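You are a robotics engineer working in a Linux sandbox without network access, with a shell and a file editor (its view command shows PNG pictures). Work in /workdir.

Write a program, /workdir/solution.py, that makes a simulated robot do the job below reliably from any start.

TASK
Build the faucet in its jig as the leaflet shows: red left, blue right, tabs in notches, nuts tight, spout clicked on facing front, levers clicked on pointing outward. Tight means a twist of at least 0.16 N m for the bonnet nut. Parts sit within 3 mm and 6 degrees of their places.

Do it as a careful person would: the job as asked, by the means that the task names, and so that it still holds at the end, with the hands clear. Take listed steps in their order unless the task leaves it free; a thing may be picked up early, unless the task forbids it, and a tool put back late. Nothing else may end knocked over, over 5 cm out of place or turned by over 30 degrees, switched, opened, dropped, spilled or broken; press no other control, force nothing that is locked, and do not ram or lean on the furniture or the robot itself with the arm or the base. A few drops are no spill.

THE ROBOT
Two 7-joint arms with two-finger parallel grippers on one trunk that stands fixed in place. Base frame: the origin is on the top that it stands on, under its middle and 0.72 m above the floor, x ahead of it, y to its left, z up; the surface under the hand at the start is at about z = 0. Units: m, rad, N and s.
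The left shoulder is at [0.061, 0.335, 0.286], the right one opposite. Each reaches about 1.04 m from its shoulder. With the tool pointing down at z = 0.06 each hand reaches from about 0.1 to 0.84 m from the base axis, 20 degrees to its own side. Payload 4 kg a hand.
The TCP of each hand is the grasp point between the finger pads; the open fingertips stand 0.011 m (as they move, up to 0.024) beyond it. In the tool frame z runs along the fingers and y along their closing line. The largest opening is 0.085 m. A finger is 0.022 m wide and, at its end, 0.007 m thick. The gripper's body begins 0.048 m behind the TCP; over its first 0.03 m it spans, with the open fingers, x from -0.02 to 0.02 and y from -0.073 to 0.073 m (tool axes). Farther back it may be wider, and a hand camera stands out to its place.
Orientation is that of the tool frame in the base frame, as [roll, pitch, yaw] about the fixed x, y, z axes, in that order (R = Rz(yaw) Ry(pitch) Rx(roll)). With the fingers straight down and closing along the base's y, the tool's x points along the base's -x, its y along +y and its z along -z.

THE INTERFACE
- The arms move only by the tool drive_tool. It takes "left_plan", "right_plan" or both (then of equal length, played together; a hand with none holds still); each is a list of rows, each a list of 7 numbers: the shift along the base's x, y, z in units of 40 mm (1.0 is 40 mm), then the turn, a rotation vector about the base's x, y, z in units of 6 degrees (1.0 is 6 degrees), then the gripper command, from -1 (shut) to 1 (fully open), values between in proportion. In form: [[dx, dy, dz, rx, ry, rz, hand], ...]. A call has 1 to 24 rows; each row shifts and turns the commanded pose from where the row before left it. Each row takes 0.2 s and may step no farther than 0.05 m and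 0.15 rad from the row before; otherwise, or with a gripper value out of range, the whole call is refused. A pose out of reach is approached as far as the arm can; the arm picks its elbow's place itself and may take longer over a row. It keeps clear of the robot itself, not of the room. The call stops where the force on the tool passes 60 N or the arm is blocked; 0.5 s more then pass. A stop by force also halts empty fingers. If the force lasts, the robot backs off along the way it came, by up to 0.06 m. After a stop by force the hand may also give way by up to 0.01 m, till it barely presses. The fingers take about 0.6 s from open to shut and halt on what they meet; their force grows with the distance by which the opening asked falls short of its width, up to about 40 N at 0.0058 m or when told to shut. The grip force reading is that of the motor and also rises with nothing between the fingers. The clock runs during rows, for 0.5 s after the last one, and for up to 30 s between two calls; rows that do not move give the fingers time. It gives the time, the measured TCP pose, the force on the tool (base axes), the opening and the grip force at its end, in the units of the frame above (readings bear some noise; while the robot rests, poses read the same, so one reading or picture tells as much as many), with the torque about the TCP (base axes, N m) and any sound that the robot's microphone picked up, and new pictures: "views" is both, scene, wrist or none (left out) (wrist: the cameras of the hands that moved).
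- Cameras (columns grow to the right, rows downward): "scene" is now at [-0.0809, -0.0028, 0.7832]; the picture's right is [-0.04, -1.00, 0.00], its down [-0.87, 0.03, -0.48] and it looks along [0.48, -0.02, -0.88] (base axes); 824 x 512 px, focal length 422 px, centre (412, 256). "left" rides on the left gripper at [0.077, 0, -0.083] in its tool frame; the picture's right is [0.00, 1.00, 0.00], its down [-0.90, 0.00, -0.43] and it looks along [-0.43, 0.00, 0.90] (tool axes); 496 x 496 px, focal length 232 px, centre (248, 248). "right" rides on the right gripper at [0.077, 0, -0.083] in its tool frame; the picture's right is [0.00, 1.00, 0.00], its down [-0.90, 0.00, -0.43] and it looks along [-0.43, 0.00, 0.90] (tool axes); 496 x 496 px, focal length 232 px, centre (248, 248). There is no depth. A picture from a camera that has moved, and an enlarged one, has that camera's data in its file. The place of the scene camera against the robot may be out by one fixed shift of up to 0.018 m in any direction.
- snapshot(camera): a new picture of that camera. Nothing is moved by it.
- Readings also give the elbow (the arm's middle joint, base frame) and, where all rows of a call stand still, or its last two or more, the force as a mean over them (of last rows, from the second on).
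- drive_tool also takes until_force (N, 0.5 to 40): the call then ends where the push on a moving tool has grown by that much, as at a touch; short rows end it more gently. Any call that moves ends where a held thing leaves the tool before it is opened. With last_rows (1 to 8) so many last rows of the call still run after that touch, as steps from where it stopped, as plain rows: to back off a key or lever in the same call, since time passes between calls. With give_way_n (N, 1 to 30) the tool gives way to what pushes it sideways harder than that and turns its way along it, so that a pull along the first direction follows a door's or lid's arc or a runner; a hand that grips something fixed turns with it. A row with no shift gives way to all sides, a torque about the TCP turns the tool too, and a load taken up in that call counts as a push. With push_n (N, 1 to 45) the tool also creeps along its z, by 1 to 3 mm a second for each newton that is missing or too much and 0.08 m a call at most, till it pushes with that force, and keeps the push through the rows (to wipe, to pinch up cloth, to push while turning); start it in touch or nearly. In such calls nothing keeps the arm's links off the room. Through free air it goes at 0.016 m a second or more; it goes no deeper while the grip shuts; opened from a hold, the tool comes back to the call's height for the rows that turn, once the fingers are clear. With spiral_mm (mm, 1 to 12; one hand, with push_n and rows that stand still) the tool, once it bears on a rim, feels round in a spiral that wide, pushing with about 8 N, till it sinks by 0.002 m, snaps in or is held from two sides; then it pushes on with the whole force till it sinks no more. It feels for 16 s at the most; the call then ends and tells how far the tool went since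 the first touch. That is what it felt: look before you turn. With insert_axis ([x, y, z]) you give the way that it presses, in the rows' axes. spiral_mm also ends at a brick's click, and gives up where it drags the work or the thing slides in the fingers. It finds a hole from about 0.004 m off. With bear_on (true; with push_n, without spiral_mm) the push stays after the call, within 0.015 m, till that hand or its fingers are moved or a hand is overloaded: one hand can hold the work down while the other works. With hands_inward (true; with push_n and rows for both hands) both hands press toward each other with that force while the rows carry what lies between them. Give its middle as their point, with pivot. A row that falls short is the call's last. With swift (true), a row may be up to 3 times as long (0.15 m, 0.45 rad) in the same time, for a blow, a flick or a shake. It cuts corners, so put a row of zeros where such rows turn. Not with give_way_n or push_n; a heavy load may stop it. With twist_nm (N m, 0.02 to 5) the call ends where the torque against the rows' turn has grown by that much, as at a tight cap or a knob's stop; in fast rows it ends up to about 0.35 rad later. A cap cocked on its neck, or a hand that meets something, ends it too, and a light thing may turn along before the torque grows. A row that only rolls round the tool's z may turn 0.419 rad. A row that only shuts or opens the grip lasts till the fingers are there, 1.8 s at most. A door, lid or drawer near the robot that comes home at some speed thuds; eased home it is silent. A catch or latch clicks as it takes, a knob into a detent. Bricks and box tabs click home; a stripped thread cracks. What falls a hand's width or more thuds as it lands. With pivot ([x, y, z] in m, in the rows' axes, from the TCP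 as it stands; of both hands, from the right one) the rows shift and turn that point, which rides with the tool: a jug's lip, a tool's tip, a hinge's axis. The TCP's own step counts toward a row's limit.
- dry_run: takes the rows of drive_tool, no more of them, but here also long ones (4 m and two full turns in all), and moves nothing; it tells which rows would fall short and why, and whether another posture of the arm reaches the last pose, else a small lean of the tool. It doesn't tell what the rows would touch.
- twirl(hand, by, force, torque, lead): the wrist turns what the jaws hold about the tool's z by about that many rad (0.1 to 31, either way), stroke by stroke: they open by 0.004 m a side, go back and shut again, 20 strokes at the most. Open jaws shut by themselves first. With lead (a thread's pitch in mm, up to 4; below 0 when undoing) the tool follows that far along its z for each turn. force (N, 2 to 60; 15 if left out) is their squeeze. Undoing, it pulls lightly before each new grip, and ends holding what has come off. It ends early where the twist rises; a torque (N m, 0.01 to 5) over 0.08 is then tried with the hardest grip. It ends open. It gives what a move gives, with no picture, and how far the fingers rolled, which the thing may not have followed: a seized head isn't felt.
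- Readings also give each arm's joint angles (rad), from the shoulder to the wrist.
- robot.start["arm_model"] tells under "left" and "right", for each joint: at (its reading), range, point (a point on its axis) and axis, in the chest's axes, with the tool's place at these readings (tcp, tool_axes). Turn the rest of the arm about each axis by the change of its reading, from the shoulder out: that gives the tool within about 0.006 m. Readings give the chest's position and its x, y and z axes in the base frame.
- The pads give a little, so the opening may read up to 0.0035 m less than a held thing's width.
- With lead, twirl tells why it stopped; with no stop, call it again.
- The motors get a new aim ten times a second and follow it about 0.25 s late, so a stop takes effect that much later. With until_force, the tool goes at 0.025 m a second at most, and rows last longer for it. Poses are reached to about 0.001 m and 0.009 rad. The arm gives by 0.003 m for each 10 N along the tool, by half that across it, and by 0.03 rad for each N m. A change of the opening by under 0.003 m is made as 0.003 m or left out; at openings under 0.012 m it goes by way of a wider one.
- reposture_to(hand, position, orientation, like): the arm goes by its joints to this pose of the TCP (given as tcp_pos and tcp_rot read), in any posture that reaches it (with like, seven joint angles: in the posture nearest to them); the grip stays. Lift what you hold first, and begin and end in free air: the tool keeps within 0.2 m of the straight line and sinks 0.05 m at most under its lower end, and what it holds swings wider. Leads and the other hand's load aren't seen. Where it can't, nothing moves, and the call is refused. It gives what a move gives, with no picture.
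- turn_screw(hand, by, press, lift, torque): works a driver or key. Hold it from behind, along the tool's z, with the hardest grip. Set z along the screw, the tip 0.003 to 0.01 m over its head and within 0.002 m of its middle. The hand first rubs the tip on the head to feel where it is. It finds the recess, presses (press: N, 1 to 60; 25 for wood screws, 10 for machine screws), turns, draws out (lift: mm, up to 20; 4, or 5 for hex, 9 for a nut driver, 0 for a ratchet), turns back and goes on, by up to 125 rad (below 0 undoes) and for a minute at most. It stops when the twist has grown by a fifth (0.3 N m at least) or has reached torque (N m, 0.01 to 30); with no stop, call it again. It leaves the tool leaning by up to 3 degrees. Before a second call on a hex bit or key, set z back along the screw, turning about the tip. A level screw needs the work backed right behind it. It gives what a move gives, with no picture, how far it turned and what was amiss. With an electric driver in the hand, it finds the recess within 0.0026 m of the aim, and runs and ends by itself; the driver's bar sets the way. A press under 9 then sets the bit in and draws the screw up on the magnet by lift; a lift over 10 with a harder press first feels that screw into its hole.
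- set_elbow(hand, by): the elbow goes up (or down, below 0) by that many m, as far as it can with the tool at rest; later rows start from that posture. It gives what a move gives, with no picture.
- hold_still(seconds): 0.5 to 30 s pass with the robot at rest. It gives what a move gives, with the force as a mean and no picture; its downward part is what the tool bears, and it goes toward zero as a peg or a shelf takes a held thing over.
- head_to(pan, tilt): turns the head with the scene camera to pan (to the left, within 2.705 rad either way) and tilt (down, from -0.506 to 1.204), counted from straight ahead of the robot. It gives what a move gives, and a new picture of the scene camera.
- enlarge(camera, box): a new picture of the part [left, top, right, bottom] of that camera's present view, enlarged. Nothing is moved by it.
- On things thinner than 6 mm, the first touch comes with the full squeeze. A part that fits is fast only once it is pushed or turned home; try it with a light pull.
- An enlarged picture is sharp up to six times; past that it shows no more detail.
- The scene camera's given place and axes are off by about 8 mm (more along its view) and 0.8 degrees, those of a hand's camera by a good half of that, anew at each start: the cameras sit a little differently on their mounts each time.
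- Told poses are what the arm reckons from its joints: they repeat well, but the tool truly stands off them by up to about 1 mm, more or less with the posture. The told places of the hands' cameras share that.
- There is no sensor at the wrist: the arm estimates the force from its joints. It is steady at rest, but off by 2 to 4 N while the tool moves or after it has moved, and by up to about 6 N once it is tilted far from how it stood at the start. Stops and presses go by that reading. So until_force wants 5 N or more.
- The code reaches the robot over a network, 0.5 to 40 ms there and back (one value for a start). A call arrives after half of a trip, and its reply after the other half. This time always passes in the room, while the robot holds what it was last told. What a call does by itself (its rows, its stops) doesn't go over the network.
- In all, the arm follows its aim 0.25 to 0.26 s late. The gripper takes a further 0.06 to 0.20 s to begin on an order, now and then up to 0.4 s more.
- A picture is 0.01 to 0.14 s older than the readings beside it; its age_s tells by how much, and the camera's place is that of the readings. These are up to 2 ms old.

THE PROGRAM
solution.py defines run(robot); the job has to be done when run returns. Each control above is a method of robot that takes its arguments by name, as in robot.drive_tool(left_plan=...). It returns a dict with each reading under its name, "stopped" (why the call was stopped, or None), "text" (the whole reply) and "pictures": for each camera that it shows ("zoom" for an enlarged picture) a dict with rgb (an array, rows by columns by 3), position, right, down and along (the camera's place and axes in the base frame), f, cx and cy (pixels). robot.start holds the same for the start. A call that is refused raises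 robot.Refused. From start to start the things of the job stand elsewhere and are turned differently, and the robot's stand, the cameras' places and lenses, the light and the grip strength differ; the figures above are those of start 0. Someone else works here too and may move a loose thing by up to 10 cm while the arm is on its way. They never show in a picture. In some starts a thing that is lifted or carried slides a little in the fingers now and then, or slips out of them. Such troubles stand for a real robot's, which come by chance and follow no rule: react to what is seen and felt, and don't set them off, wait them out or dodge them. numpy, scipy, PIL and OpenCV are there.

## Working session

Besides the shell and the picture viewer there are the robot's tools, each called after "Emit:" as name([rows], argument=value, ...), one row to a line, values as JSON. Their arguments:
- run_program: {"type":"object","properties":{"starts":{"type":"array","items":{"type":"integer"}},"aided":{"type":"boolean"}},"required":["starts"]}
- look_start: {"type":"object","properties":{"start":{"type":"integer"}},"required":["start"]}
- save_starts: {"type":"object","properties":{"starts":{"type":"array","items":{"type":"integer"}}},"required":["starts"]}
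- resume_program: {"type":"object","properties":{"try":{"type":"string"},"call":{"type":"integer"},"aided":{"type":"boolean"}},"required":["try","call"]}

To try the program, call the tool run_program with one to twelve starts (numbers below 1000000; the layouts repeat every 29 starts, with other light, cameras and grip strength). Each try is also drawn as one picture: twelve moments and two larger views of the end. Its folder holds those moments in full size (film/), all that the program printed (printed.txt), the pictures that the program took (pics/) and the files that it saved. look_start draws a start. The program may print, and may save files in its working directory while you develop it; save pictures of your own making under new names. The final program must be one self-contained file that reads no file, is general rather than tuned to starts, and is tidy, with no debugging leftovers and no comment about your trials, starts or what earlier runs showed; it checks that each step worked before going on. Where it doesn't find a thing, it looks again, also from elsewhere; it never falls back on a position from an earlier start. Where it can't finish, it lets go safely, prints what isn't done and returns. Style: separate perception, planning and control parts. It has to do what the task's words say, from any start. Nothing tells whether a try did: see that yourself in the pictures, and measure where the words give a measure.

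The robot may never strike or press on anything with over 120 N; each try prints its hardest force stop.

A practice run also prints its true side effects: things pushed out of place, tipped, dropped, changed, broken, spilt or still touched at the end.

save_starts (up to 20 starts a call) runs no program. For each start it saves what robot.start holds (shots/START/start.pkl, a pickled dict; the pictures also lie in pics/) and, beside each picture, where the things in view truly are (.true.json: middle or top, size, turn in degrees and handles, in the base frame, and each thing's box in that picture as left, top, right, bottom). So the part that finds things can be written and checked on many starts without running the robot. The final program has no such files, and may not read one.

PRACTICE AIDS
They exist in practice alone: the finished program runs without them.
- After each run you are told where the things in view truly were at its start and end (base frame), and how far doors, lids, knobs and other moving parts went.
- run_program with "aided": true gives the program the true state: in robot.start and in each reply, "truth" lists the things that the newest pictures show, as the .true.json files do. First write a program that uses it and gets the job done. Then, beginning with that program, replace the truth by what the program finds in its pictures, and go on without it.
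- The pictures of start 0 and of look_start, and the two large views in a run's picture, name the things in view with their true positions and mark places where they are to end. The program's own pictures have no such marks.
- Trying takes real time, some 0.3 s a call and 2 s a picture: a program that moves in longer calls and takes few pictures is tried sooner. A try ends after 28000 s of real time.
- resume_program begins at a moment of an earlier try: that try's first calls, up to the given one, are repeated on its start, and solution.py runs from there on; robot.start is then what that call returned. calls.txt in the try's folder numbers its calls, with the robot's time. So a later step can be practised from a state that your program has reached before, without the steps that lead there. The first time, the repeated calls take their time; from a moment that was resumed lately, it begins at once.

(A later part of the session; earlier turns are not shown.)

```bash
cd /workdir && cat src/c_perception.py
```

```text
# ======================================================================================
# Perception: the shapes are searched for in pictures, then fitted to the edges there.
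# ======================================================================================

LEAST_QUALITY = 0.25     # a fit that scores less is not taken for the part


class Lens:
    """What is learnt about a camera: how it sits on its mount, and its colour cast."""

    def __init__(self):
        self.offset = np.eye(4)
        self.gains = np.ones(3, np.float32)


class View:
    """A picture with its camera's data. `hand` is the gripper that may hide things in it."""

    def __init__(self, picture, lens, hand=None):
        self.rgb, self.lens, self.hand = picture['rgb'], lens, hand
        self.told = shift(*np.multiply(picture['position'], 1000))
        self.told[:3, :3] = np.transpose([picture['right'], picture['down'], picture['along']])
        self.focal = picture['f']
        self.centre = np.array([picture['cx'], picture['cy']]) - 0.5

    @property
    def pose(self):
        return self.told @ self.lens.offset

    @property
    def eye(self):
        return self.pose[:3, 3]

    def project(self, points):
        local = apply(inverse(self.pose), points)
        return self.focal * local[..., :2] / np.maximum(local[..., 2:], 1) + self.centre

    def covers(self, points, margin=2):
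        pixels = self.project(points)
        return ((pixels > margin) & (pixels < np.array(self.rgb.shape[1::-1]) - 1 - margin)).all(-1)

    def on_level(self, pixels, height):
        """Where the rays through these pixels reach that height."""
        flat = (np.asarray(pixels) - self.centre) / self.focal
        rays = flat @ self.pose[:3, :2].T + self.pose[:3, 2]
        return self.eye + rays * (height - self.eye[2]) / np.minimum(rays[..., 2:], -1e-3)

    def pixel_size(self, point):
        return apply(inverse(self.pose), point)[2] / self.focal

    def reduced(self, factor):
        """This view with coarser pixels."""
        if factor <= 1:
            return self
        view = View.__new__(View)
        view.lens, view.hand, view.told = self.lens, self.hand, self.told
        view.rgb = cv2.resize(self.rgb, None, fx=1 / factor, fy=1 / factor, interpolation=cv2.INTER_AREA)
        view.focal, view.centre = self.focal / factor, (self.centre + 0.5) / factor - 0.5
        return view

    def gradients(self):
        """Products xx, xy and yy of the relative colour gradient."""
        image = cv2.GaussianBlur(np.log(self.rgb.astype(np.float32) + 25), (0, 0), 0.8)
        gx, gy = (cv2.Scharr(image, -1, *order, scale=1 / 32) for order in ((1, 0), (0, 1)))
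        return np.dstack([(gx * gx).mean(2), (gx * gy).mean(2), (gy * gy).mean(2)])

    def materials(self):
        """For each material, how well each pixel fits it."""
        image = cv2.GaussianBlur(self.rgb.astype(np.float32), (0, 0), 0.6) * self.lens.gains + 6
        red, green, blue = np.moveaxis(image, 2, 0)
        warmth = (red - blue) / (red + blue)
        level = cv2.resize(image.max(2), (16, 16), interpolation=cv2.INTER_AREA)
        level = image.max(2) / np.percentile(level, 25)
        maps = np.zeros((9,) + red.shape, np.float32)
        maps[RED] = ramp(red / green, 1.7, 2.1) * ramp(green / blue, 1.9, 1.6)
        maps[BLUE] = ramp(warmth, -0.1, -0.22)
        maps[BRASS] = ramp(green / blue, 1.6, 2.05) * ramp(red / green, 2.6, 2.0)
        maps[WHITE] = ramp(level, 1.15, 1.6) * ramp(image.min(2), 160, 200) * ramp(warmth, 0.14, 0.09)
        maps[DARK] = ramp(level, 0.8, 0.5)
        maps[STEEL] = np.maximum(ramp(warmth, 0.03, 0.08), maps[WHITE]) * ramp(warmth, 0.26, 0.20)
        maps[MAT] = ramp(np.abs(warmth), 0.16, 0.08) * ramp(image.max(2), 200, 160)
        maps[WOOD] = ramp(warmth, 0.1, 0.2)
        return maps


def sample(image, pixels):
    pixels = np.asarray(pixels, np.float32)
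    return cv2.remap(image, pixels[..., 0], pixels[..., 1], cv2.INTER_LINEAR)


def edge_strength(gradients, nx, ny):
    """The gradient across an edge with this normal, less that along it."""
    xx, xy, yy = np.moveaxis(gradients, -1, 0)
    across = xx * nx * nx + 2 * xy * nx * ny + yy * ny * ny
    return np.sqrt(np.maximum(across - 2 * (xx + yy - across), 0))


def saturate(strength, half):
    return strength ** 2 / (strength ** 2 + half ** 2)


def pick_evenly(weights, count):
    """Indices drawn evenly by weight, and the weight that each stands for."""
    total = np.cumsum(weights)
    if not len(total) or total[-1] <= 0:
        return np.zeros(0, int), np.zeros(0)
    drawn = np.searchsorted(total, (np.arange(count) + (np.arange(count) * 0.618) % 1) * total[-1] / count)
    index, times = np.unique(drawn, return_counts=True)
    return index, times * total[-1] / count


def in_sight(points, view, blockers):
    seen = view.covers(points)
    for thing in [*blockers, *([view.hand] if view.hand else [])]:
        seen[seen] = ~thing.hides(points[seen], view.eye)
    return seen


class Outline:
    """The edges of a thing that a view should show: points of its frame, normals and weights."""

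    def __init__(self, thing, view, blockers=(), count=300):
        edges = thing.shape.edges
        eye = apply(inverse(thing.pose), view.eye)
        rays = unit(edges[:, :3] - eye)
        first, second = dot(edges[:, 6:9], rays) < 0, dot(edges[:, 10:13], rays) < 0
        rim = first != second
        keep = rim | (first & thing.shape.creases)
        edges, rays, rim = edges[keep], rays[keep], rim[keep]
        normals = np.cross(edges[:, 3:6], rays)
        lengths = np.linalg.norm(normals, axis=1)
        smooth = ~thing.shape.creases[keep]
        normals[smooth] = edges[smooth, 6:9] + edges[smooth, 10:13]
        facing = np.maximum(dot(edges[:, 6:9], unit(UP @ thing.pose[:3, :3] - rays)),
                            dot(edges[:, 10:13], unit(UP @ thing.pose[:3, :3] - rays)))
        steel = (edges[:, 9] == STEEL) & (edges[:, 13] == STEEL)
        clarity = np.where(steel & (facing < 0.7), 0.4, 1.0)
        clarity[~rim & (dot(edges[:, 6:9], edges[:, 10:13]) > 0.6) & (edges[:, 9] == edges[:, 13])] *= 0.5
        index, weights = pick_evenly(lengths * clarity, count)
        seen = in_sight(apply(thing.pose, edges[index, :3]), view, [thing, *blockers])
        index = index[seen]
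        self.points, self.weights, self.normals = edges[index, :3], weights[seen], unit(normals[index])

    def in_picture(self, pose, view):
        """Pixels of the points, and the edges' normals there."""
        pixels = view.project(apply(pose, self.points))
        rays = unit(self.points - apply(inverse(pose), view.eye))
        along = view.project(apply(pose, self.points + 0.1 * np.cross(self.normals, rays))) - pixels
        return pixels, unit(along[:, ::-1] * [1, -1])


def edge_offsets(view, pixels, normals, reach):
    """For each point: how far along its normal a picture edge lies, and how sure that is."""
    steps = np.arange(-np.ceil(2.5 * reach) - 1, np.ceil(2.5 * reach) + 2)
    profile = edge_strength(sample(view.gradients, pixels[:, None] + steps[:, None] * normals[:, None]),
                            normals[:, :1], normals[:, 1:])
    before, peak, after = profile[:, :-2], profile[:, 1:-1], profile[:, 2:]
    offsets = steps[1:-1] + 0.5 * (after - before) / np.maximum(2 * peak - before - after, 1e-6)
    votes = ((peak > before) & (peak >= after)) * saturate(peak, 0.025)
    votes = votes * np.exp(-0.5 * np.minimum(np.abs(offsets) / reach, 10) ** 2)
    total = votes.sum(1)
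    return (votes * offsets).sum(1) / (total + 1e-9), total / (total + 0.15), votes.max(1)


def fit(thing, views, spread, blockers=(), start=2.0, axes=np.eye(4), lens=None):
    """Move a thing till its outline lies on the edges in the views; tell what share was met.

    spread gives the prior's widths for three shifts and three turns along the given axes, and
    start how far off the outline may be. With a lens, its offset on the mount is fitted too.
    The size is left a little free, so that a blurred edge is not taken for a change of depth.
    """
    pivot = placed(axes, thing.middle)
    local, first_offset = inverse(pivot) @ thing.pose, lens.offset if lens else None
    widths = np.r_[spread, 0.15, [5, 5, 5, 0.7, 0.7, 0.7] if lens else []]
    change = np.zeros(len(widths))

    def put(values):
        size = np.diag([1 + values[6] / thing.shape.radius] * 3 + [1])
        thing.pose = pivot @ shift(*values[:3]) @ turn(*values[3:6]) @ size @ local
        if lens:
            lens.offset = first_offset @ shift(*values[7:10]) @ turn(*values[10:])

    for reach in np.geomspace(start, 0.3, 4):
        outlines = [(view, Outline(thing, view, blockers)) for view in views]
        outlines = [(view, outline) for view, outline in outlines if len(outline.points) > 5]
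        for _ in range(4 if outlines else 0):
            seen = [outline.in_picture(thing.pose, view) for view, outline in outlines]
            offsets, weights, slopes = [], [], []
            for (view, outline), (pixels, normals) in zip(outlines, seen):
                width = max(reach / view.pixel_size(thing.middle), 1.0)
                offset, sure, _ = edge_offsets(view, pixels, normals, width)
                offsets.append(offset)
                weights.append(sure * outline.weights / 4 / width ** 2)
            for probe in np.eye(len(widths)) * 0.05:
                put(change + probe)
                slopes.append(np.concatenate([
                    dot(view.project(apply(thing.pose, outline.points)) - pixels, normals) / 0.05
                    for (view, outline), (pixels, normals) in zip(outlines, seen)]))
            offsets, weights, slopes = np.concatenate(offsets), np.concatenate(weights), np.array(slopes)
            change = change + np.linalg.solve(slopes * weights @ slopes.T + np.diag(widths ** -2.0),
                                              slopes @ (weights * offsets) - change / widths ** 2)
            put(change)
    share = support(thing, outlines)
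    change[6] = 0
    put(change)
    return share


def support(thing, outlines):
    """The share of a thing's outline that lies on picture edges."""
    met, total = 0.0, 1e-6
    for view, outline in outlines:
        width = max(0.4 / view.pixel_size(thing.middle), 1.0)
        met += outline.weights @ edge_offsets(view, *outline.in_picture(thing.pose, view), width)[2]
        total += outline.weights.sum()
    return met / total


class Skin:
    """The faces of a thing that a view should show, with their materials."""

    def __init__(self, thing, view, blockers=(), count=40):
        faces = thing.shape.faces
        rays = unit(faces[:, :3] - apply(inverse(thing.pose), view.eye))
        areas, normals = -dot(faces[:, 3:6], rays), unit(faces[:, 3:6])
        mirrored = (rays - 2 * dot(rays, normals)[:, None] * normals) @ thing.pose[2, :3]
        areas = np.maximum(areas, 0) * ((faces[:, 6] != STEEL) | (mirrored > 0.3))
        drawn = [pick_evenly(areas * (faces[:, 6] == material), count) for material in range(PLAIN + 1, WOOD + 1)]
        index, weights = (np.concatenate(column) for column in zip(*drawn))
        seen = in_sight(apply(thing.pose, faces[index, :3]), view, [thing, *blockers])
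        self.points, self.weights = faces[index[seen], :3], weights[seen]
        self.materials = faces[index[seen], 6].astype(int)


class Evidence:
    """A view at a coarser scale, as maps of materials and of edges in eight directions."""
    PAD = 60

    def __init__(self, view, point, pixel):
        self.view = view.reduced(pixel / view.pixel_size(point))
        edges = [saturate(edge_strength(self.view.gradients, np.cos(a), np.sin(a)), 0.035)
                 for a in np.radians(around(8, 180), dtype=np.float32)]
        edges = [cv2.GaussianBlur(edge, (0, 0), 0.9) for edge in edges]
        self.maps = np.pad(np.r_[self.view.materials(), edges], ((0, 0), (self.PAD,) * 2, (self.PAD,) * 2))

    def read(self, channels, pixels, moves):
        """Map values at the pixels (rows) for each move of all of them (columns)."""
        _, height, width = self.maps.shape
        moves = np.round(np.clip(moves, -self.PAD, self.PAD)).astype(int) @ [1, width]
        cells = np.round(pixels + self.PAD).astype(int) @ [1, width] + channels * height * width
        return self.maps.take(cells[:, None] + moves, mode='clip')


def likeness(thing, evidence, moves, blockers=()):
    """How well edges and materials match for each move of a thing, each from 0 to 1."""
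    edge_sum, edge_weight = np.zeros(len(moves)), 1e-6
    skin_sum, skin_weight = np.zeros((WOOD + 1, len(moves))), np.zeros(WOOD + 1)
    for item in evidence:
        view = item.view
        steps = view.project(thing.middle + moves) - view.project(thing.middle)
        outline, skin = Outline(thing, view, blockers, 110), Skin(thing, view, blockers, 30)
        pixels, normals = outline.in_picture(thing.pose, view)
        channels = WOOD + 1 + np.round(heading(normals) / 22.5).astype(int) % 8
        edge_sum += outline.weights.astype(np.float32) @ item.read(channels, pixels, steps)
        edge_weight += outline.weights.sum()
        shares = (skin.materials == np.arange(WOOD + 1)[:, None]) * skin.weights
        skin_sum += shares.astype(np.float32) @ item.read(
            skin.materials, view.project(apply(thing.pose, skin.points)), steps)
        skin_weight += shares.sum(1)
    say = np.minimum(skin_weight / (40 * len(evidence)), 1)
    say[[DARK, STEEL]] *= 0.5
    matches = 0.1 + 0.9 * skin_sum / (skin_weight[:, None] + 1e-6)
    return edge_sum / edge_weight, np.exp((say @ np.log(matches) + 0.1 * np.log(0.5)) / (say.sum() + 0.1))


def search(shape, poses, evidence, moves, by_colour=True):
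    """Try each pose with each move; give the poses' best places as things, best first."""
    found = []
    for pose in poses:
        edges, skin = likeness(Thing(shape, pose), evidence, moves)
        scores = edges * skin ** by_colour
        found.append((scores.max(), Thing(shape, shift(*moves[scores.argmax()]) @ pose)))
    return [thing for _, thing in sorted(found, key=lambda item: -item[0])]


def grid(radius, step, heights=(0,)):
    """Moves that fill a disc, at each of some heights."""
    line = np.arange(-(radius // step), radius // step + 1) * step
    moves = np.array(list(itertools.product(line, line, heights)), float)
    return moves[np.hypot(moves[:, 0], moves[:, 1]) <= radius]


def overlap(first, second, depth=1.8):
    """Whether two things would stand in each other by more than that depth."""
    apart = np.linalg.norm(first.middle - second.middle)
    if apart > first.shape.radius + second.shape.radius:
        return False
    if apart + abs(first.shape.radius - second.shape.radius) < 4:
        return True
    return sum(np.sum(a.distance(b.points, 0.0) < -depth) for a, b in ((first, second), (second, first))) > 14


def quality(thing, views, blockers=()):
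    """How well a thing shows in the views just where it is said to be, from 0 to 1."""
    evidence = [Evidence(view, thing.middle, 0.5) for view in views]
    skin = likeness(thing, evidence, np.zeros((1, 3)), blockers)[1][0]
    return skin * support(thing, [(view, Outline(thing, view, blockers)) for view in views])


def locate(kind, views, poses, radius, heights, others, solid=()):
    """The best fit of a kind of part near the poses, as (quality, part).

    The others may hide it; it cannot stand in those that are listed as solid.
    """
    if not views:
        return 0.0, None
    pixel = max(0.6, kind.shape.radius / 50)
    heights, depth = (heights, 3) if len(views) > 1 else ([0], 0.5)
    evidence = [Evidence(view, apply(poses[0], kind.shape.middle), pixel) for view in views]
    found = search(kind.shape, poses, evidence, grid(radius, max(1.5 * pixel, radius / 12), heights))
    best = 0.0, None
    for thing in [t for t in found[:8] if not any(overlap(t, other, 3.5) for other in solid)][:3]:
        part = Part(kind, thing.pose)
        share = fit(part, views, [3, 3, depth, 6, 6, 10], others, start=2.5 * pixel)
        if lean(part.pose) < 10:
            upright = Part(kind, placed(levelled(part.pose), 0))
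            upright.pose[:3, 3] = part.middle - upright.middle
            upright_share = fit(upright, views, [2, 2, depth, 0.05, 0.05, 5], others, start=1.0)
            if upright_share > 0.93 * share:
                part, share = upright, upright_share
        share *= likeness(part, evidence, np.zeros((1, 3)), others)[1][0]
        if share > best[0] and not any(overlap(part, other) for other in solid):
            best = share, part
    return best


def find_board(world, views, radius, yaws, pixel):
    """Search for the board with its jig round its present pose; tell how well it matches."""
    kit = joined(world.board, world.fixtures, world.body)
    evidence = [Evidence(view, kit.middle, pixel) for view in views]
    kit = search(kit.shape, [kit.pose @ turn(z=yaw) for yaw in yaws], evidence, grid(radius, 1.5 * pixel))[0]
    fit(kit, views, [10, 10, 0.01, 0.01, 0.01, 3], start=2 * pixel)
    world.put_board(kit.pose)
    return likeness(kit, evidence, np.zeros((1, 3)))[1][0]


def balance_colours(world, views):
    """Set the lens's gains so that the mat is grey."""
    spots = apply(world.board.pose, grid(340, 15) + [0, 0, MAT_TOP])
    spots = spots[world.floor(spots) > 0]
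    colours = np.concatenate([sample(view.rgb, view.project(spots)[None])[0][view.covers(spots)] for view in views]) + 1.0
    views[0].lens.gains = (1 / np.median(colours / colours.mean(1, keepdims=True), axis=0)).astype(np.float32)


def calibrate(world, close_views, wide_views):
    """Fit the camera's offset on its mount together with the body, then the board; tell how well."""
    lens, body = close_views[0].lens, world.body
    rows, moves = [], []
    for view in close_views:
        found = search(body.shape, [body.pose], [Evidence(view, body.middle, 0.8)], grid(24, 1.2))[0]
        ray = body.middle - view.eye
        rows.append(np.c_[np.eye(2), -np.c_[np.eye(2), -ray[:2] / ray[2]] @ view.pose[:3, :3]])
        moves.append((found.middle - body.middle)[:2])
    rows, moves = np.concatenate(rows), np.concatenate(moves)
    errors = np.linalg.solve(rows.T @ rows + 0.02 * np.eye(5), rows.T @ moves)
    body.pose, lens.offset = shift(*errors[:2]) @ body.pose, lens.offset @ shift(*errors[2:])
    for start in (3, 1):
        share = fit(body, close_views + wide_views, [3, 3, 0.3, 0.05, 0.05, 2], start=start, lens=lens)
    world.put_board(levelled(placed(body.pose, body.pose[:3, 3] * [1, 1, 0])) @ inverse(JIG), with_body=False)
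    board = joined(world.board, world.fixtures)
    fit(board, wide_views, [2, 2, 0.01, 0.01, 0.01, 1.5], [body], start=4)
    world.put_board(board.pose, with_body=False)
    return share


def unexplained(view, world, found, on_fixtures):
    """A mask of the pixels that show none of the known things, nor the board's rim.

    With on_fixtures, only the outline of the jig and the holders is left out.
    """
    mask = np.ones(view.rgb.shape[:2], np.uint8)
    for thing in [*world.things(but=world.fixtures if on_fixtures else None), *found, view.hand]:
        for (solid, _), cloud in zip(thing.shape.pieces, thing.shape.clouds):
            cloud = apply(thing.pose, cloud).reshape(solid.grid.shape)
            for piece in [cloud[:, k:k + 5] for k in range(0, cloud.shape[1] - 1, 4)] if solid.half else [cloud]:
                piece = piece[(piece - view.eye) @ view.pose[:3, 2] > 45]
                if len(piece) > 2:
                    cv2.fillConvexPoly(mask, cv2.convexHull(view.project(piece).astype(np.int32)), 0)
    for thing in (world.board, world.fixtures):
        edges = thing.shape.edges[thing.shape.creases]
        ends = apply(thing.pose, edges[:, None, :3] + edges[:, None, 3:6] * [[-0.5], [0.5]])
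        cv2.polylines(mask, view.project(ends[view.covers(ends).any(1)]).astype(np.int32), False, 0, 2)
    return cv2.erode(mask, np.ones((5, 5), np.uint8))


def leads(colour, views, masks, count, level=28):
    """The places at which the views show most of a colour that no known thing accounts for.

    Steel mirrors what is round it, so for steel any edge counts.
    """
    corners = np.concatenate([view.on_level(np.array([[0, 0], [0, 1], [1, 0], [1, 1]]) * view.rgb.shape[1::-1], level)
                              for view in views])
    low, high = np.clip([corners.min(0), corners.max(0)], [-200, -550, 0], [950, 550, 0])
    cells = np.dstack([*np.meshgrid(np.arange(low[0], high[0], 1.5), np.arange(low[1], high[1], 1.5))])
    cells = np.dstack([cells, np.full(cells.shape[:2], level)])
    total, seen = np.zeros(cells.shape[:2], np.float32), np.full(cells.shape[:2], 0.3, np.float32)
    for view, mask in zip(views, masks):
        if colour == STEEL:
            signs = ramp(np.sqrt(view.gradients[..., 0] + view.gradients[..., 2]), 0.03, 0.09)
        else:
            signs = view.materials()[colour]
        total += sample(signs * mask, view.project(cells))
        seen += view.covers(cells)
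    strength = cv2.GaussianBlur(total / seen, (0, 0), 7 if colour == STEEL else 4)
    places = []
    while len(places) < count and strength.max() > 0.03:
        place = cells.reshape(-1, 3)[strength.argmax()]
        strength[np.linalg.norm(cells - place, axis=2) < 26] = 0
        places.append(place)
    return places


def best_pair(views, point):
    """Of the views that show a point, the two that show it best and from different sides."""
    def badness(view):
        return np.linalg.norm(view.eye - point) / 300 + (not view.covers(point, 35)) + 2 * view.hand.hides(point[None], view.eye)[0]
    views = sorted([view for view in views if view.covers(point)], key=badness)
    return views[:1] + sorted(views[1:], key=lambda view: badness(view) + max(
        0, 1 - angle_between(view.eye - point, views[0].eye - point) / 20))[:1]


def still_there(world, views, part):
    """Whether wide views show a part where it was last seen, as far as they can tell."""
    pair = best_pair(views, part.middle)
    return not pair or locate(part.kind, pair, [part.pose], 2, [0], world.things(but=part))[0] > 0.8 * LEAST_QUALITY


def spot_parts(world, views, wanted, fallen=False):
    """Find the wanted kinds of part in wide views; give those found.

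    The board's holders are looked at first. With `fallen`, the parts may lie in any attitude,
    with their colour hidden, and on the jig too.
    """
    wanted, found = list(wanted), []

    def accept(candidates):
        for share, part in sorted(candidates, key=lambda item: -item[0]):
            if share > LEAST_QUALITY and part.kind in wanted and not any(
                    overlap(part, other) for other in found + [p for p in world.phantoms if p.kind is part.kind]):
                found.append(part)
                wanted.remove(part.kind)

    def in_holder(kind, holder):
        pose = world.board.pose @ holder
        pair = best_pair(views, apply(pose, kind.shape.middle))
        share, part = locate(kind, pair, [pose], 2, [0], world.things(), world.loose)
        return (share, part) if part and np.linalg.norm(part.pose[:3, 3] - pose[:3, 3]) < 4 else (0, None)

    def at_lead(kind, place):
        poses = [world.resting(kind.shape, attitude, place) for attitude in kind.rests + kind.tumbles * fallen]
        on_jig = fallen and world.fixtures.distance(place[None])[0] < 15
        return locate(kind, best_pair(views, place), poses, 6 + 0.6 * kind.shape.radius,
                      np.arange(-12, 65 if on_jig else 13, 4), world.things() + found,
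                      [world.fixtures, *world.loose, *found])

    accept([in_holder(kind, holder) for kind in dict.fromkeys(wanted) for holder in kind.holders])
    for colours in ((RED, BLUE, BRASS, WHITE), (STEEL,), (STEEL,)):
        masks = [unexplained(view, world, found, fallen) for view in views] if wanted else []
        candidates = []
        for colour in colours:
            sought = [kind for kind in wanted if kind.colour == colour or fallen and colour == STEEL]
            count = len(sought) + 1 + (colour == STEEL) + fallen
            candidates += [at_lead(kind, place) for place in (leads(colour, views, masks, count) if sought else ())
                           for kind in dict.fromkeys(sought)]
        accept(candidates)
    return found


def refit_body(world, views, but=None):
    """Fit the body with what is mounted on it, as it can shift a little in the jig."""
    faucet = joined(world.body, *[part for part in world.mounted if part is not but])
    others = [thing for thing in [*world.loose, but] if thing]
    share = fit(faucet, views, [1, 1, 0.1, 0.02, 0.02, 0.7], others, start=1.5)
    world.put_body(faucet.pose)
    return share


def fit_in_hand(part, view, width):
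    """Fit a held part, which may have slid, swung or spun between the pads; tell how well it shows.

    Only edges count, since the hand's shadow changes the colours.
    """
    tool, expected = view.hand.pose, part.pose
    share = fit(part, [view], [0.7, 0.3, 1.2, 1.0, 2.5, 1.5], start=1.2, axes=tool)
    pinch = tool @ shift(z=fingertip(width) - 8)
    poses = [pinch @ turn(y=swing) @ inverse(pinch) @ expected for swing in np.arange(-21, 22, 3.5)]
    poses += [expected @ turn(z=spin) for spin in np.arange(-18, 19, 4)]
    moves = np.array(list(itertools.product(np.arange(-3, 3.1, 0.75), [0], np.arange(-9, 15, 0.75))))
    evidence = [Evidence(view, part.middle, 0.4)]
    for slid in search(part.shape, poses, evidence, moves @ tool[:3, :3].T, by_colour=False)[:3]:
        slid_share = fit(slid, [view], [1.5, 0.3, 3, 1.0, 4, 3], start=1.0, axes=tool) - 0.05
        if slid_share > share:
            part.pose, share = slid.pose, slid_share
    return share
```

```bash
cd /workdir && cat src/d_planning.py
```

```text
# ======================================================================================
# Planning: the leaflet's steps, grasps, viewpoints and routes.
# ======================================================================================

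DOWN = np.diag([-1.0, 1.0, -1.0, 1.0])      # the tool with its fingers straight down
BACK_OFF = 45.0                             # the hand comes in from this far along its own axis


@dataclass(eq=False)
class Place:
    """Where a part belongs on the body. Heights count from where it is home."""
    name: str
    kind: Kind
    home: np.ndarray       # its pose in the body's frame
    entry: float           # above this height it is free of what it goes on
    engaged: float         # below this height it has found its way
    period: float = 0      # it may be turned by multiples of this; at will, if 0
    finish: str = ''       # 'press' home, press till it goes 'click', or 'screw' tight
    push: float = 0        # the force with which the fingers that hold it may push it on, N

    def poses(self, world):
        spins = around(round(360 / self.period)) if self.period else around(24)
        return [world.body.pose @ self.home @ turn(z=spin) for spin in spins]

    def error(self, world, pose):
        """How far a pose is off: sideways, in height, leaning, and turned."""
        local = inverse(world.body.pose @ self.home) @ pose
        centre = apply(local, self.kind.shape.middle * UP) - self.kind.shape.middle * UP
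        turned = wrap(heading(levelled(local)[:3, 0]), self.period) if self.period else 0.0
        return np.hypot(*centre[:2]), centre[2], lean(local), turned

    def nearest(self, world, pose):
        """The home pose that is least turned from a pose."""
        home = world.body.pose @ self.home
        spin = heading(levelled(inverse(home) @ pose)[:3, 0])
        return home @ turn(z=spin - self.error(world, pose)[3])

    def holds(self, world, pose):
        sideways, height, leaning, _ = self.error(world, pose)
        return sideways < 6 and -4 < height < self.engaged + 1.5 and leaning < 12

    def is_met(self, world, pose):
        sideways, height, leaning, turned = self.error(world, pose)
        highest = 1.5 if self.finish == 'press' else 2.4
        return sideways < 3 and -3.5 < height < highest and leaning < 6 and abs(turned) < 5


def leaflet_places(kinds):
    """The places in the order of the leaflet's steps."""
    def one(name, kind, home, **details):
        return [Place(name, kinds[kind], home, **details)]

    def pair(kind, height, spins=(0, 0), **details):
        return [Place(f'{side} {kind.split()[-1]}', kinds[kind.format(colour)],
                      shift(x, 0, height) @ turn(z=spin), **details)
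                for side, colour, x, spin in zip(('left', 'right'), ('red', 'blue'), (-SEAT_X, SEAT_X), spins)]
    return (pair('{} cartridge', DECK_TOP, (90, 90), entry=26, engaged=21, period=180, finish='press', push=50)
            + pair('ring', 90, entry=34, engaged=4)
            + pair('nut', 81, entry=43, engaged=8.5, finish='screw')
            + one('collar', 'collar', shift(0, 0, DECK_TOP), entry=40, engaged=5)
            + pair('bell', DECK_TOP, entry=60, engaged=4)
            + one('lift rod', 'rod', shift(0, GUIDE_Y, DECK_TOP), entry=24, engaged=6)
            + one('spout', 'spout', shift(0, 0, 86) @ turn(z=-90), entry=18, engaged=7, period=360,
                  finish='click', push=50)
            + pair('{} lever', 112.5, (180, 0), entry=12, engaged=5, period=360, finish='click'))


def to_state(pose, near):
    """A tool pose as position, swing of its axis from straight down, and twist near a value."""
    swing = unit(np.cross(-UP, pose[:3, 2])) * angle_between(pose[:3, 2], -UP)
    twist = heading((turn(*-swing) @ pose @ DOWN)[:3, 0])
    return np.r_[pose[:3, 3], swing[:2], near + wrap(twist - near)]


def to_pose(state):
    return shift(*state[:3]) @ turn(*state[3:5]) @ turn(z=state[5]) @ DOWN


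class Reach:
    """Which tool poses an arm takes with ease."""
    NEAREST = 248          # the least span from shoulder to wrist

    def __init__(self, start, hand):
        model = start['arm_model'][hand]
        joints = np.array(model['point']) * 1000
        self.side = 1 if hand == 'left' else -1
        self.shoulder = joints[1] @ start['chest axes'] + np.array(start['chest position']) * 1000
        self.upper, self.lower = np.linalg.norm(joints[[3, 5]] - joints[[1, 3]], axis=1)
        self.wrist = np.linalg.norm(np.array(model['tcp']) * 1000 - joints[5])

    def arm_line(self, pose):
        return pose[:3, 3] - self.wrist * pose[:3, 2] - self.shoulder

    def state(self, pose, last_joint=0.0):
        """The state of a pose, on the branch of twist that goes with that angle of the last joint."""
        return to_state(pose, heading(self.arm_line(pose)) + self.side * (180 - last_joint))

    def strain(self, pose):
        """A cost that grows toward the arm's limits; infinite beyond them."""
        line = self.arm_line(pose)
        span = np.linalg.norm(line)
        slack = self.upper + self.lower - 6 - span
        if slack < 0 or span < self.NEAREST or pose[2, 2] > -0.4:
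            return np.inf
        along = (span ** 2 + self.upper ** 2 - self.lower ** 2) / (2 * span)
        elbow = along * line / span + np.sqrt(self.upper ** 2 - along ** 2) * unit(UP - line * line[2] / span ** 2)
        bend = angle_between(line - elbow, pose[:3, 2])
        roll = abs(self.state(pose)[5] - heading(line) - self.side * 180)
        if bend > 114 or roll > 173:
            return np.inf
        return (2 * ramp(slack, 30, 0) + 2 * ramp(bend, 100, 114) + 2 * ramp(roll, 125, 160)
                + 4 * ramp(roll, 155, 173) + roll / 400)


@functools.cache
def hand_points(opening):
    """Points on the hand, and the extra room that each wants: none at the fingertips."""
    points = gripper_shape(opening).points
    return points, 6 * ramp(-points[:, 2], 10, 130)


class Obstacles:
    """What the hand and its load must miss, with a box round each solid for a quick first test."""
    AMPLE = 8.0            # more room than this is not measured

    def __init__(self, world, things):
        self.world, self.solids, clouds = world, [], []
        for thing in things:
            back = inverse(thing.pose)
            self.solids += [(solid, inward @ back) for (solid, _), inward in zip(thing.shape.pieces, thing.shape.inverses)]
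            clouds += [apply(thing.pose, cloud) for cloud in thing.shape.clouds]
        self.low = np.array([cloud.min(0) for cloud in clouds]) - 1.5 * self.AMPLE
        self.high = np.array([cloud.max(0) for cloud in clouds]) + 1.5 * self.AMPLE

    def room(self, points, margins=None):
        """The points' least distance from the things, and from the floor."""
        order = np.argsort(points[:, 2])
        points, margins = points[order], np.zeros(len(points)) if margins is None else margins[order]
        counts = np.searchsorted(points[:, 2], self.high[:, 2])
        low, high = np.minimum.accumulate(points)[counts - 1], np.maximum.accumulate(points)[counts - 1]
        gap = self.AMPLE
        for index in np.flatnonzero((counts > 0) & (low < self.high).all(1) & (high > self.low).all(1)):
            (solid, back), count = self.solids[index], counts[index]
            gap = min(gap, np.min(solid.distance(apply(back, points[:count])) - margins[:count]))
        count = np.searchsorted(points[:, 2], points[0, 2] + MAT_TOP + self.AMPLE)
        return gap, np.min(points[:count, 2] - self.world.floor(points[:count]) - margins[:count])

    def hand_room(self, tool, opening):
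        points, margins = hand_points(round(opening))
        return self.room(apply(tool, points), margins)


@dataclass(eq=False)
class Grasp:
    shape: Shape
    pose: np.ndarray       # of the tool, in the part's frame
    width: float
    cost: float

    def openings(self):
        """The openings with which the fingers get round the part, widest first, and the room that they leave it."""
        def room(opening, back):
            return self.shape.distance(apply(self.pose @ shift(z=-back), hand_points(round(opening))[0]), 8.0).min()
        if room(self.width + 2, 0) < -1.5:
            return []
        found = [(opening, room(opening, 8)) for opening in np.clip(self.width + np.array([14, 9, 6]), 14, 85)]
        return [(opening, gap) for opening, gap in found if gap > 0.5]


def access(obstacles, reach, tool, grasp):
    """The cost of the hand's coming to, gripping and leaving a part, and the opening for it."""
    strain = reach.strain(tool) + reach.strain(tool @ shift(z=-BACK_OFF)) / 2
    if strain == np.inf or not grasp.openings:
        return np.inf, None
    shut, floor = obstacles.hand_room(tool, grasp.width)
    if shut < 0.8 or floor < 0.6:
        return np.inf, None
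    shut = min(shut, obstacles.hand_room(shift(z=25) @ tool, grasp.width)[0])
    best, chosen = 0.8, None
    for opening, own in grasp.openings:
        gap = min(shut, own + 1.5)
        for back in (0, 20, BACK_OFF):
            gap = min(gap, obstacles.hand_room(tool @ shift(z=-back), opening)[0]) if gap > best else gap
        if gap > best:
            best, chosen = gap, opening
    if chosen is None:
        return np.inf, None
    tilt = angle_between(tool[:3, 2], -UP)
    return strain + tilt / 40 + 0.35 * max(5 - best, 0) ** 2 + 1.5 * max(2 - floor, 0), chosen


def waist_grasps(part, waist, pitches):
    """The grasps across a waist, with the hand at these angles to its axis."""
    frame, square, extra = (np.eye(4), 0, 0) if waist.crosswise is None else (waist.crosswise, 90, 2 + waist.low / 14)
    level = heading((part.pose @ frame)[2, :3]) if lean(part.pose @ frame) > 8 else 0.0
    spins = waist.spins or {level + spin: 0 for spin in around(24)}
    anchor = min(waist.tip + 10, (max(waist.tip, waist.low) + waist.high) / 2)
    axis = apply(frame, np.outer(np.linspace(waist.low, waist.high, 30), UP))
    wanted = min(waist.high - max(waist.tip, waist.low), 16)
    for pitch, spin in itertools.product({sign * pitch for pitch in pitches for sign in (1, -1)} - {-180}, spins):
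        pose = frame @ shift(z=anchor) @ turn(z=spin) @ turn(y=pitch) @ DOWN
        on_pad = apply(inverse(pose), axis)
        for less in (0, 1.3, 3, 5.5, 8, 10.5) if (part.pose @ pose)[2, 2] < -0.4 else ():
            depth = anchor - waist.tip - less
            covered = np.mean((np.abs(on_pad[:, 0]) < 10.5) & (on_pad[:, 2] < depth - 0.3)) * (waist.high - waist.low)
            if covered > 0.45 * wanted:
                cost = extra + spins[spin] + abs(abs(pitch) - square) / 25 + 4 * max(1 - covered / wanted, 0)
                yield Grasp(part.shape, pose @ shift(z=depth - fingertip(waist.width)), waist.width, cost + 0.12 * less)


def end_grasps(part):
    """The grasps by the two ends of a part that lies."""
    length, level = part.shape.high[2], heading(part.pose[2, :3])
    for sign, roll, depth in itertools.product((1, -1), range(-30, 31, 10), (6, 3.5)):
        pose = shift(z=length / 2) @ turn(z=level + roll) @ turn(y=90) @ turn(z=90 * sign) @ DOWN
        yield Grasp(part.shape, pose @ shift(z=depth - fingertip(length)), length, 6 + abs(roll) / 20 - depth / 3)


def grasps(part, pitch_limit=None):
    """All the ways to take a part; with a limit, only those that suit for mounting it."""
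    kind, pitches = part.kind, (0, 10, 20, 30, 40, 50, 60, 75, 90, 105, 120, 135, 150, 180)
    if pitch_limit is not None:
        return list(waist_grasps(part, kind.waists[0], [pitch for pitch in pitches if pitch <= pitch_limit]))
    found = [grasp for waist in kind.waists for grasp in waist_grasps(part, waist, pitches)]
    return found + list(end_grasps(part) if 70 < lean(part.pose) < 110 and part.shape.high[2] < 80 else ())


@dataclass
class Transfer:
    grasp: Grasp
    opening: float         # of the fingers on the way in
    goal: np.ndarray       # where the part goes
    release: float         # the opening with which it is let go
    cost: float


def plan_transfer(world, reach, part, options, goals_for, allowed=lambda transfer: True):
    """A cheap way to take a part with one of the grasps and to put it at one of that grasp's goals.

    goals_for(grasp) lists them as (cost, pose). The search is best first, with a guess for the
    costs that have not been worked out yet.
    """
    obstacles, guess, known = Obstacles(world, world.things(but=part)), 0.7, {}

    def access_at(pose, grasp):
        tool = pose @ grasp.pose
        key = (*np.round(tool[:3], 2).flat, grasp.width, len(grasp.openings))
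        if key not in known:
            known[key] = access(obstacles, reach, tool, grasp)
        return known[key]

    def stages(grasp):
        """Give ever better estimates of a grasp's cost, and then its transfer."""
        yield grasp.cost + reach.strain(part.pose @ grasp.pose) + 2 * guess, None
        taking, opening = access_at(part.pose, grasp)
        taking += grasp.cost
        yield taking + guess, None
        best = Transfer(grasp, opening, None, 0, np.inf)
        goals = [(cost + reach.strain(goal @ grasp.pose), cost, goal) for cost, goal in goals_for(grasp)]
        for least, cost, goal in sorted(goals, key=lambda item: item[0]):
            if taking + least + guess >= best.cost:
                break
            yield taking + least + guess, None
            leaving, release = access_at(shift(z=2) @ goal, grasp)
            if taking + cost + leaving < best.cost:
                best = Transfer(grasp, opening, goal, release, taking + cost + leaving)
        yield best.cost, best

    queue = sorted((grasp.cost + 2 * guess, index, stages(grasp), None) for index, grasp in enumerate(options))
    refusals = 0
    while queue and queue[0][0] < np.inf and refusals < 20:
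        _, index, estimates, transfer = heapq.heappop(queue)
        if transfer is None:
            cost, transfer = next(estimates)
            heapq.heappush(queue, (cost, index, estimates, transfer))
        elif allowed(transfer):
            return transfer
        else:
            refusals += 1
    return None


def free_spots(world, reach, part, count=3):
    """Places on the mat or the table near it with most room round them."""
    spots = apply(world.board.pose, [(x, y, 0) for x in range(-240, 241, 30) for y in (-215, -60, -20, 20, 60)])
    others = [thing.points for thing in world.things(but=part) if thing is not world.leaflet]
    others = np.concatenate(others)[:, :2]
    costs = [-min(np.linalg.norm(others - spot[:2], axis=1).min(), 90)
             + abs(np.linalg.norm(spot[:2] - reach.shoulder[:2]) - 430) / 6 for spot in spots]
    chosen = []
    for spot in spots[np.argsort(costs)]:
        if len(chosen) < count and all(np.linalg.norm(spot - other) > 80 for other in chosen):
            chosen.append(spot)
    return chosen


def letting_go(world, grasp, attitude, leeway, spots):
    """Goals from which a held part settles in an attitude, at spots given as (cost, place, spin).

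    To spare the hand a steep tilt, the part may be askew by the leeway and a little off the floor.
    """
    axis = (attitude @ grasp.pose)[:3, 2]
    askew = np.clip(angle_between(axis, -UP) - 48, 0, leeway)
    pose = placed(turn(*unit(np.cross(axis, -UP)) * askew) @ attitude, 0)
    pose[:3, 3] = -apply(pose, grasp.shape.middle) * [1, 1, 0] - apply(pose, grasp.shape.points)[:, 2].min() * UP
    hand = apply(pose @ grasp.pose, hand_points(round(grasp.width + 6))[0])
    drop = np.clip(-hand[:, 2].min(), 0, leeway / 4)
    return [(cost + askew / 8 + drop / 2, shift(*place[:2], world.floor(place) + drop) @ turn(z=spin) @ pose)
            for cost, place, spin in spots]


def plan_mounting(world, reach, part, place, allowed=lambda transfer: True):
    goals = [(0, pose) for pose in place.poses(world)]
    return plan_transfer(world, reach, part, grasps(part, part.kind.pitch), lambda grasp: goals, allowed)


def plan_standing(world, reach, part, allowed=lambda transfer: True):
    """Stand a part upright in a free spot."""
    spots = [(rank, place, spin) for rank, place in enumerate(free_spots(world, reach, part)) for spin in around(12)]
    options = [grasp for grasp in grasps(part) if angle_between(grasp.pose[:3, 2], -UP) < 62 + part.kind.steadiness]
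    return plan_transfer(world, reach, part, options,
                         lambda grasp: letting_go(world, grasp, np.eye(4), part.kind.steadiness, spots), allowed)


def plan_laying(world, reach, part, then, allowed=lambda transfer: True):
    """Lay a part down in a free spot, so that then() has a plan for it from there."""
    if 70 < lean(part.pose) < 110:
        lying = [placed(part.pose, 0)]
    else:
        lying = [pose for pose in part.kind.tumbles if 80 < lean(pose) < 100]
        lying = list({round(heading(pose[2, :3])): pose for pose in lying}.values())
    first, places, spots = part.pose, free_spots(world, reach, part, 2), [[] for _ in lying]
    for attitude, ranked in zip(lying, spots):
        for (rank, place), spin in itertools.product(enumerate(places), around(8)):
            part.pose = world.resting(part.shape, turn(z=spin) @ attitude, place)
            onward = then()
            ranked += [(rank + onward.cost, place, spin)] if onward else []
    part.pose = first
    return plan_transfer(world, reach, part, grasps(part), lambda grasp: [
        goal for attitude, ranked in zip(lying, spots) for goal in letting_go(world, grasp, attitude, 30, ranked)],
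        allowed)


def plan_step(world, reach, part, place, allowed=lambda transfer: True):
    """The next move toward a part's place, and whether that move mounts it."""
    can_stand = part.kind.steadiness > 0
    direct = plan_mounting(world, reach, part, place, allowed)
    if direct and (direct.cost < 9 or not can_stand or part.staged):
        return direct, True
    standing = plan_standing(world, reach, part, allowed) if can_stand else None
    if direct and (not standing or direct.cost < standing.cost + 3):
        return direct, True
    if standing and (standing.cost < 16 or part.staged):
        return standing, False
    then = (functools.partial(plan_standing, world, reach, part) if can_stand
            else functools.partial(plan_mounting, world, reach, part, place))
    laying = plan_laying(world, reach, part, then, allowed)
    return (laying if laying and (not standing or laying.cost < standing.cost + 8) else standing), False


def plan_touch(world, reach, part):
    """A pose in which the shut fingers bear on the top of a part's axis."""
    on_axis = part.shape.points[np.hypot(*part.shape.points[:, :2].T) < 3]
    top = apply(part.pose, on_axis[:, 2].max() * UP)
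    tools = [to_pose([*top + fingertip(0) * UP, 0, 0, twist]) for twist in around(24)]
    obstacles = Obstacles(world, world.things(but=part))
    costs = [reach.strain(tool) - obstacles.hand_room(shift(z=-4) @ tool, 0)[0] for tool in tools]
    return tools[int(np.argmin(costs))]


def plan_sweep(world, reach, now, round_):
    """Tool poses, aims and radii for pictures of the board and the table round it; each round stands elsewhere."""
    board, stops = world.board.pose, []
    forward, sideways, radius = ((0, 0, 225), (-110, 25, 260), (60, -25, 260))[round_ % 3]
    for x, aim in ((-230, -255), (-140, -195), (-45, -70), (45, 70), (140, 195), (230, 255)):
        tool = board @ shift(x + sideways, forward - 55, 310) @ turn(z=90) @ DOWN
        while reach.strain(tool) > 4 and tool[2, 3] > 150:
            tool[:3, 3] += 8 * unit(np.r_[reach.shoulder[0] + 300, reach.shoulder[1] / 2, 100] - tool[:3, 3])
        stops.append((tool, apply(board, [aim, forward - 75, 0]), radius))
    return sorted(stops, key=lambda stop: stop[1][0], reverse=bool(now[0, 3] > board[0, 3]))


def plan_views(world, reach, mount, thing, now, radius):
    """Tool poses from which the hand's camera sees a thing from different sides."""
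    target, others = thing.middle, world.things(but=thing)
    obstacles = Obstacles(world, [*others, thing])
    facing = apply(thing.pose, thing.shape.points[::max(len(thing.shape.points) // 40, 1)])
    height = max(facing[:, 2].max() + 75, 185)
    tools = np.array([placed(turn(z=twist) @ DOWN, [*target[:2], height] + move)
                      for twist in around(12) for move in grid(240, 48, (0, 60, 120))])
    cameras = tools @ mount
    rays = target - cameras[:, :3, 3]
    local = np.einsum('nij,ni->nj', cameras[:, :3, :3], rays)
    usable = (np.abs(local[:, :2]) + 0.8 * radius < 1.05 * local[:, 2:]).all(1)
    tools, cameras, rays = tools[usable], cameras[usable], rays[usable]
    fixed = np.linalg.norm(rays, axis=1) / 120 + np.abs(angle_between(rays, -UP) - 20) / 15
    chosen, taken = [], []
    for _ in range(2):
        costs = fixed + np.linalg.norm(tools[:, :3, 3] - now[:3, 3], axis=1) / 400 + angle_between(tools[:, :3, 0], now[:3, 0]) / 120
        for ray in taken:
            costs = costs + 6 * ramp(angle_between(rays, ray), 36, 8)
        best = np.inf, None
        for index in np.argsort(costs):
            if costs[index] > best[0] - 0.3:
                break
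            cost = costs[index] + reach.strain(tools[index])
            if cost < best[0] and min(obstacles.hand_room(tools[index], 85)) >= Obstacles.AMPLE:
                hidden = np.any([other.hides(facing, cameras[index, :3, 3])
                                 for other in [*others, Thing(gripper_shape(85), tools[index])]], axis=0)
                best = min(best, (cost + 6 * hidden.mean(), index))
        if best[1] is not None:
            now = tools[best[1]]
            chosen.append(now)
            taken.append(rays[best[1]])
    return chosen


def between(first, second, step, angle):
    """States evenly spaced from one to the other, the first left out."""
    count = max(np.linalg.norm(second[:3] - first[:3]) / step, np.linalg.norm(second[3:] - first[3:]) / angle, 1)
    return np.linspace(first, second, int(np.ceil(count)) + 1)[1:]


def plan_route(world, reach, start, goal, opening, part=None, in_hand=None):
    """Corners of a free way from one state to another: up, across and down."""
    obstacles = Obstacles(world, world.things(but=part))

    def clearance(state):
        tool = to_pose(state)
        load = obstacles.room(apply(tool @ in_hand, part.shape.points)) if part else ()
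        return min(*obstacles.hand_room(tool, opening), *load)

    def raised(state, height):
        state = np.r_[state[:2], max(state[2], height), state[3:]]
        while np.linalg.norm(reach.arm_line(to_pose(state))) > reach.upper + reach.lower - 4:
            state[:2] -= 4 * unit(reach.arm_line(to_pose(state))[:2])
        return state

    def is_free(corners, wanted):
        for first, second in itertools.pairwise(corners):
            for state in between(first, second, 12, 7):
                least = min(wanted, *(gap - 1 + np.linalg.norm((state - end) * [1, 1, 0.1, 1, 1, 1]) / 12
                                      for gap, end in ends))
                if clearance(state) < least or np.linalg.norm(reach.arm_line(to_pose(state))) < reach.NEAREST - 3:
                    return False
        return True

    ends = [(clearance(state), state) for state in (start, goal)]
    hub = np.array([reach.shoulder[0] + 290, reach.shoulder[1] * 0.45, 0])
    if np.linalg.norm(goal - start) < 25 and is_free([start, goal], 4):
        return [goal]
    for wanted, lift in itertools.product((7.5, 3), range(0, 240, 30)):
        height = max(start[2], goal[2], 130) + lift
        for via in ([], [raised(np.r_[hub, start[3:]], height), raised(np.r_[hub, goal[3:]], height)]):
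            corners = [start, raised(start, height), *via, raised(goal, height), goal]
            if is_free(corners, wanted):
                return [second for first, second in itertools.pairwise(corners) if np.linalg.norm(second - first) > 0.5]
    return None
```

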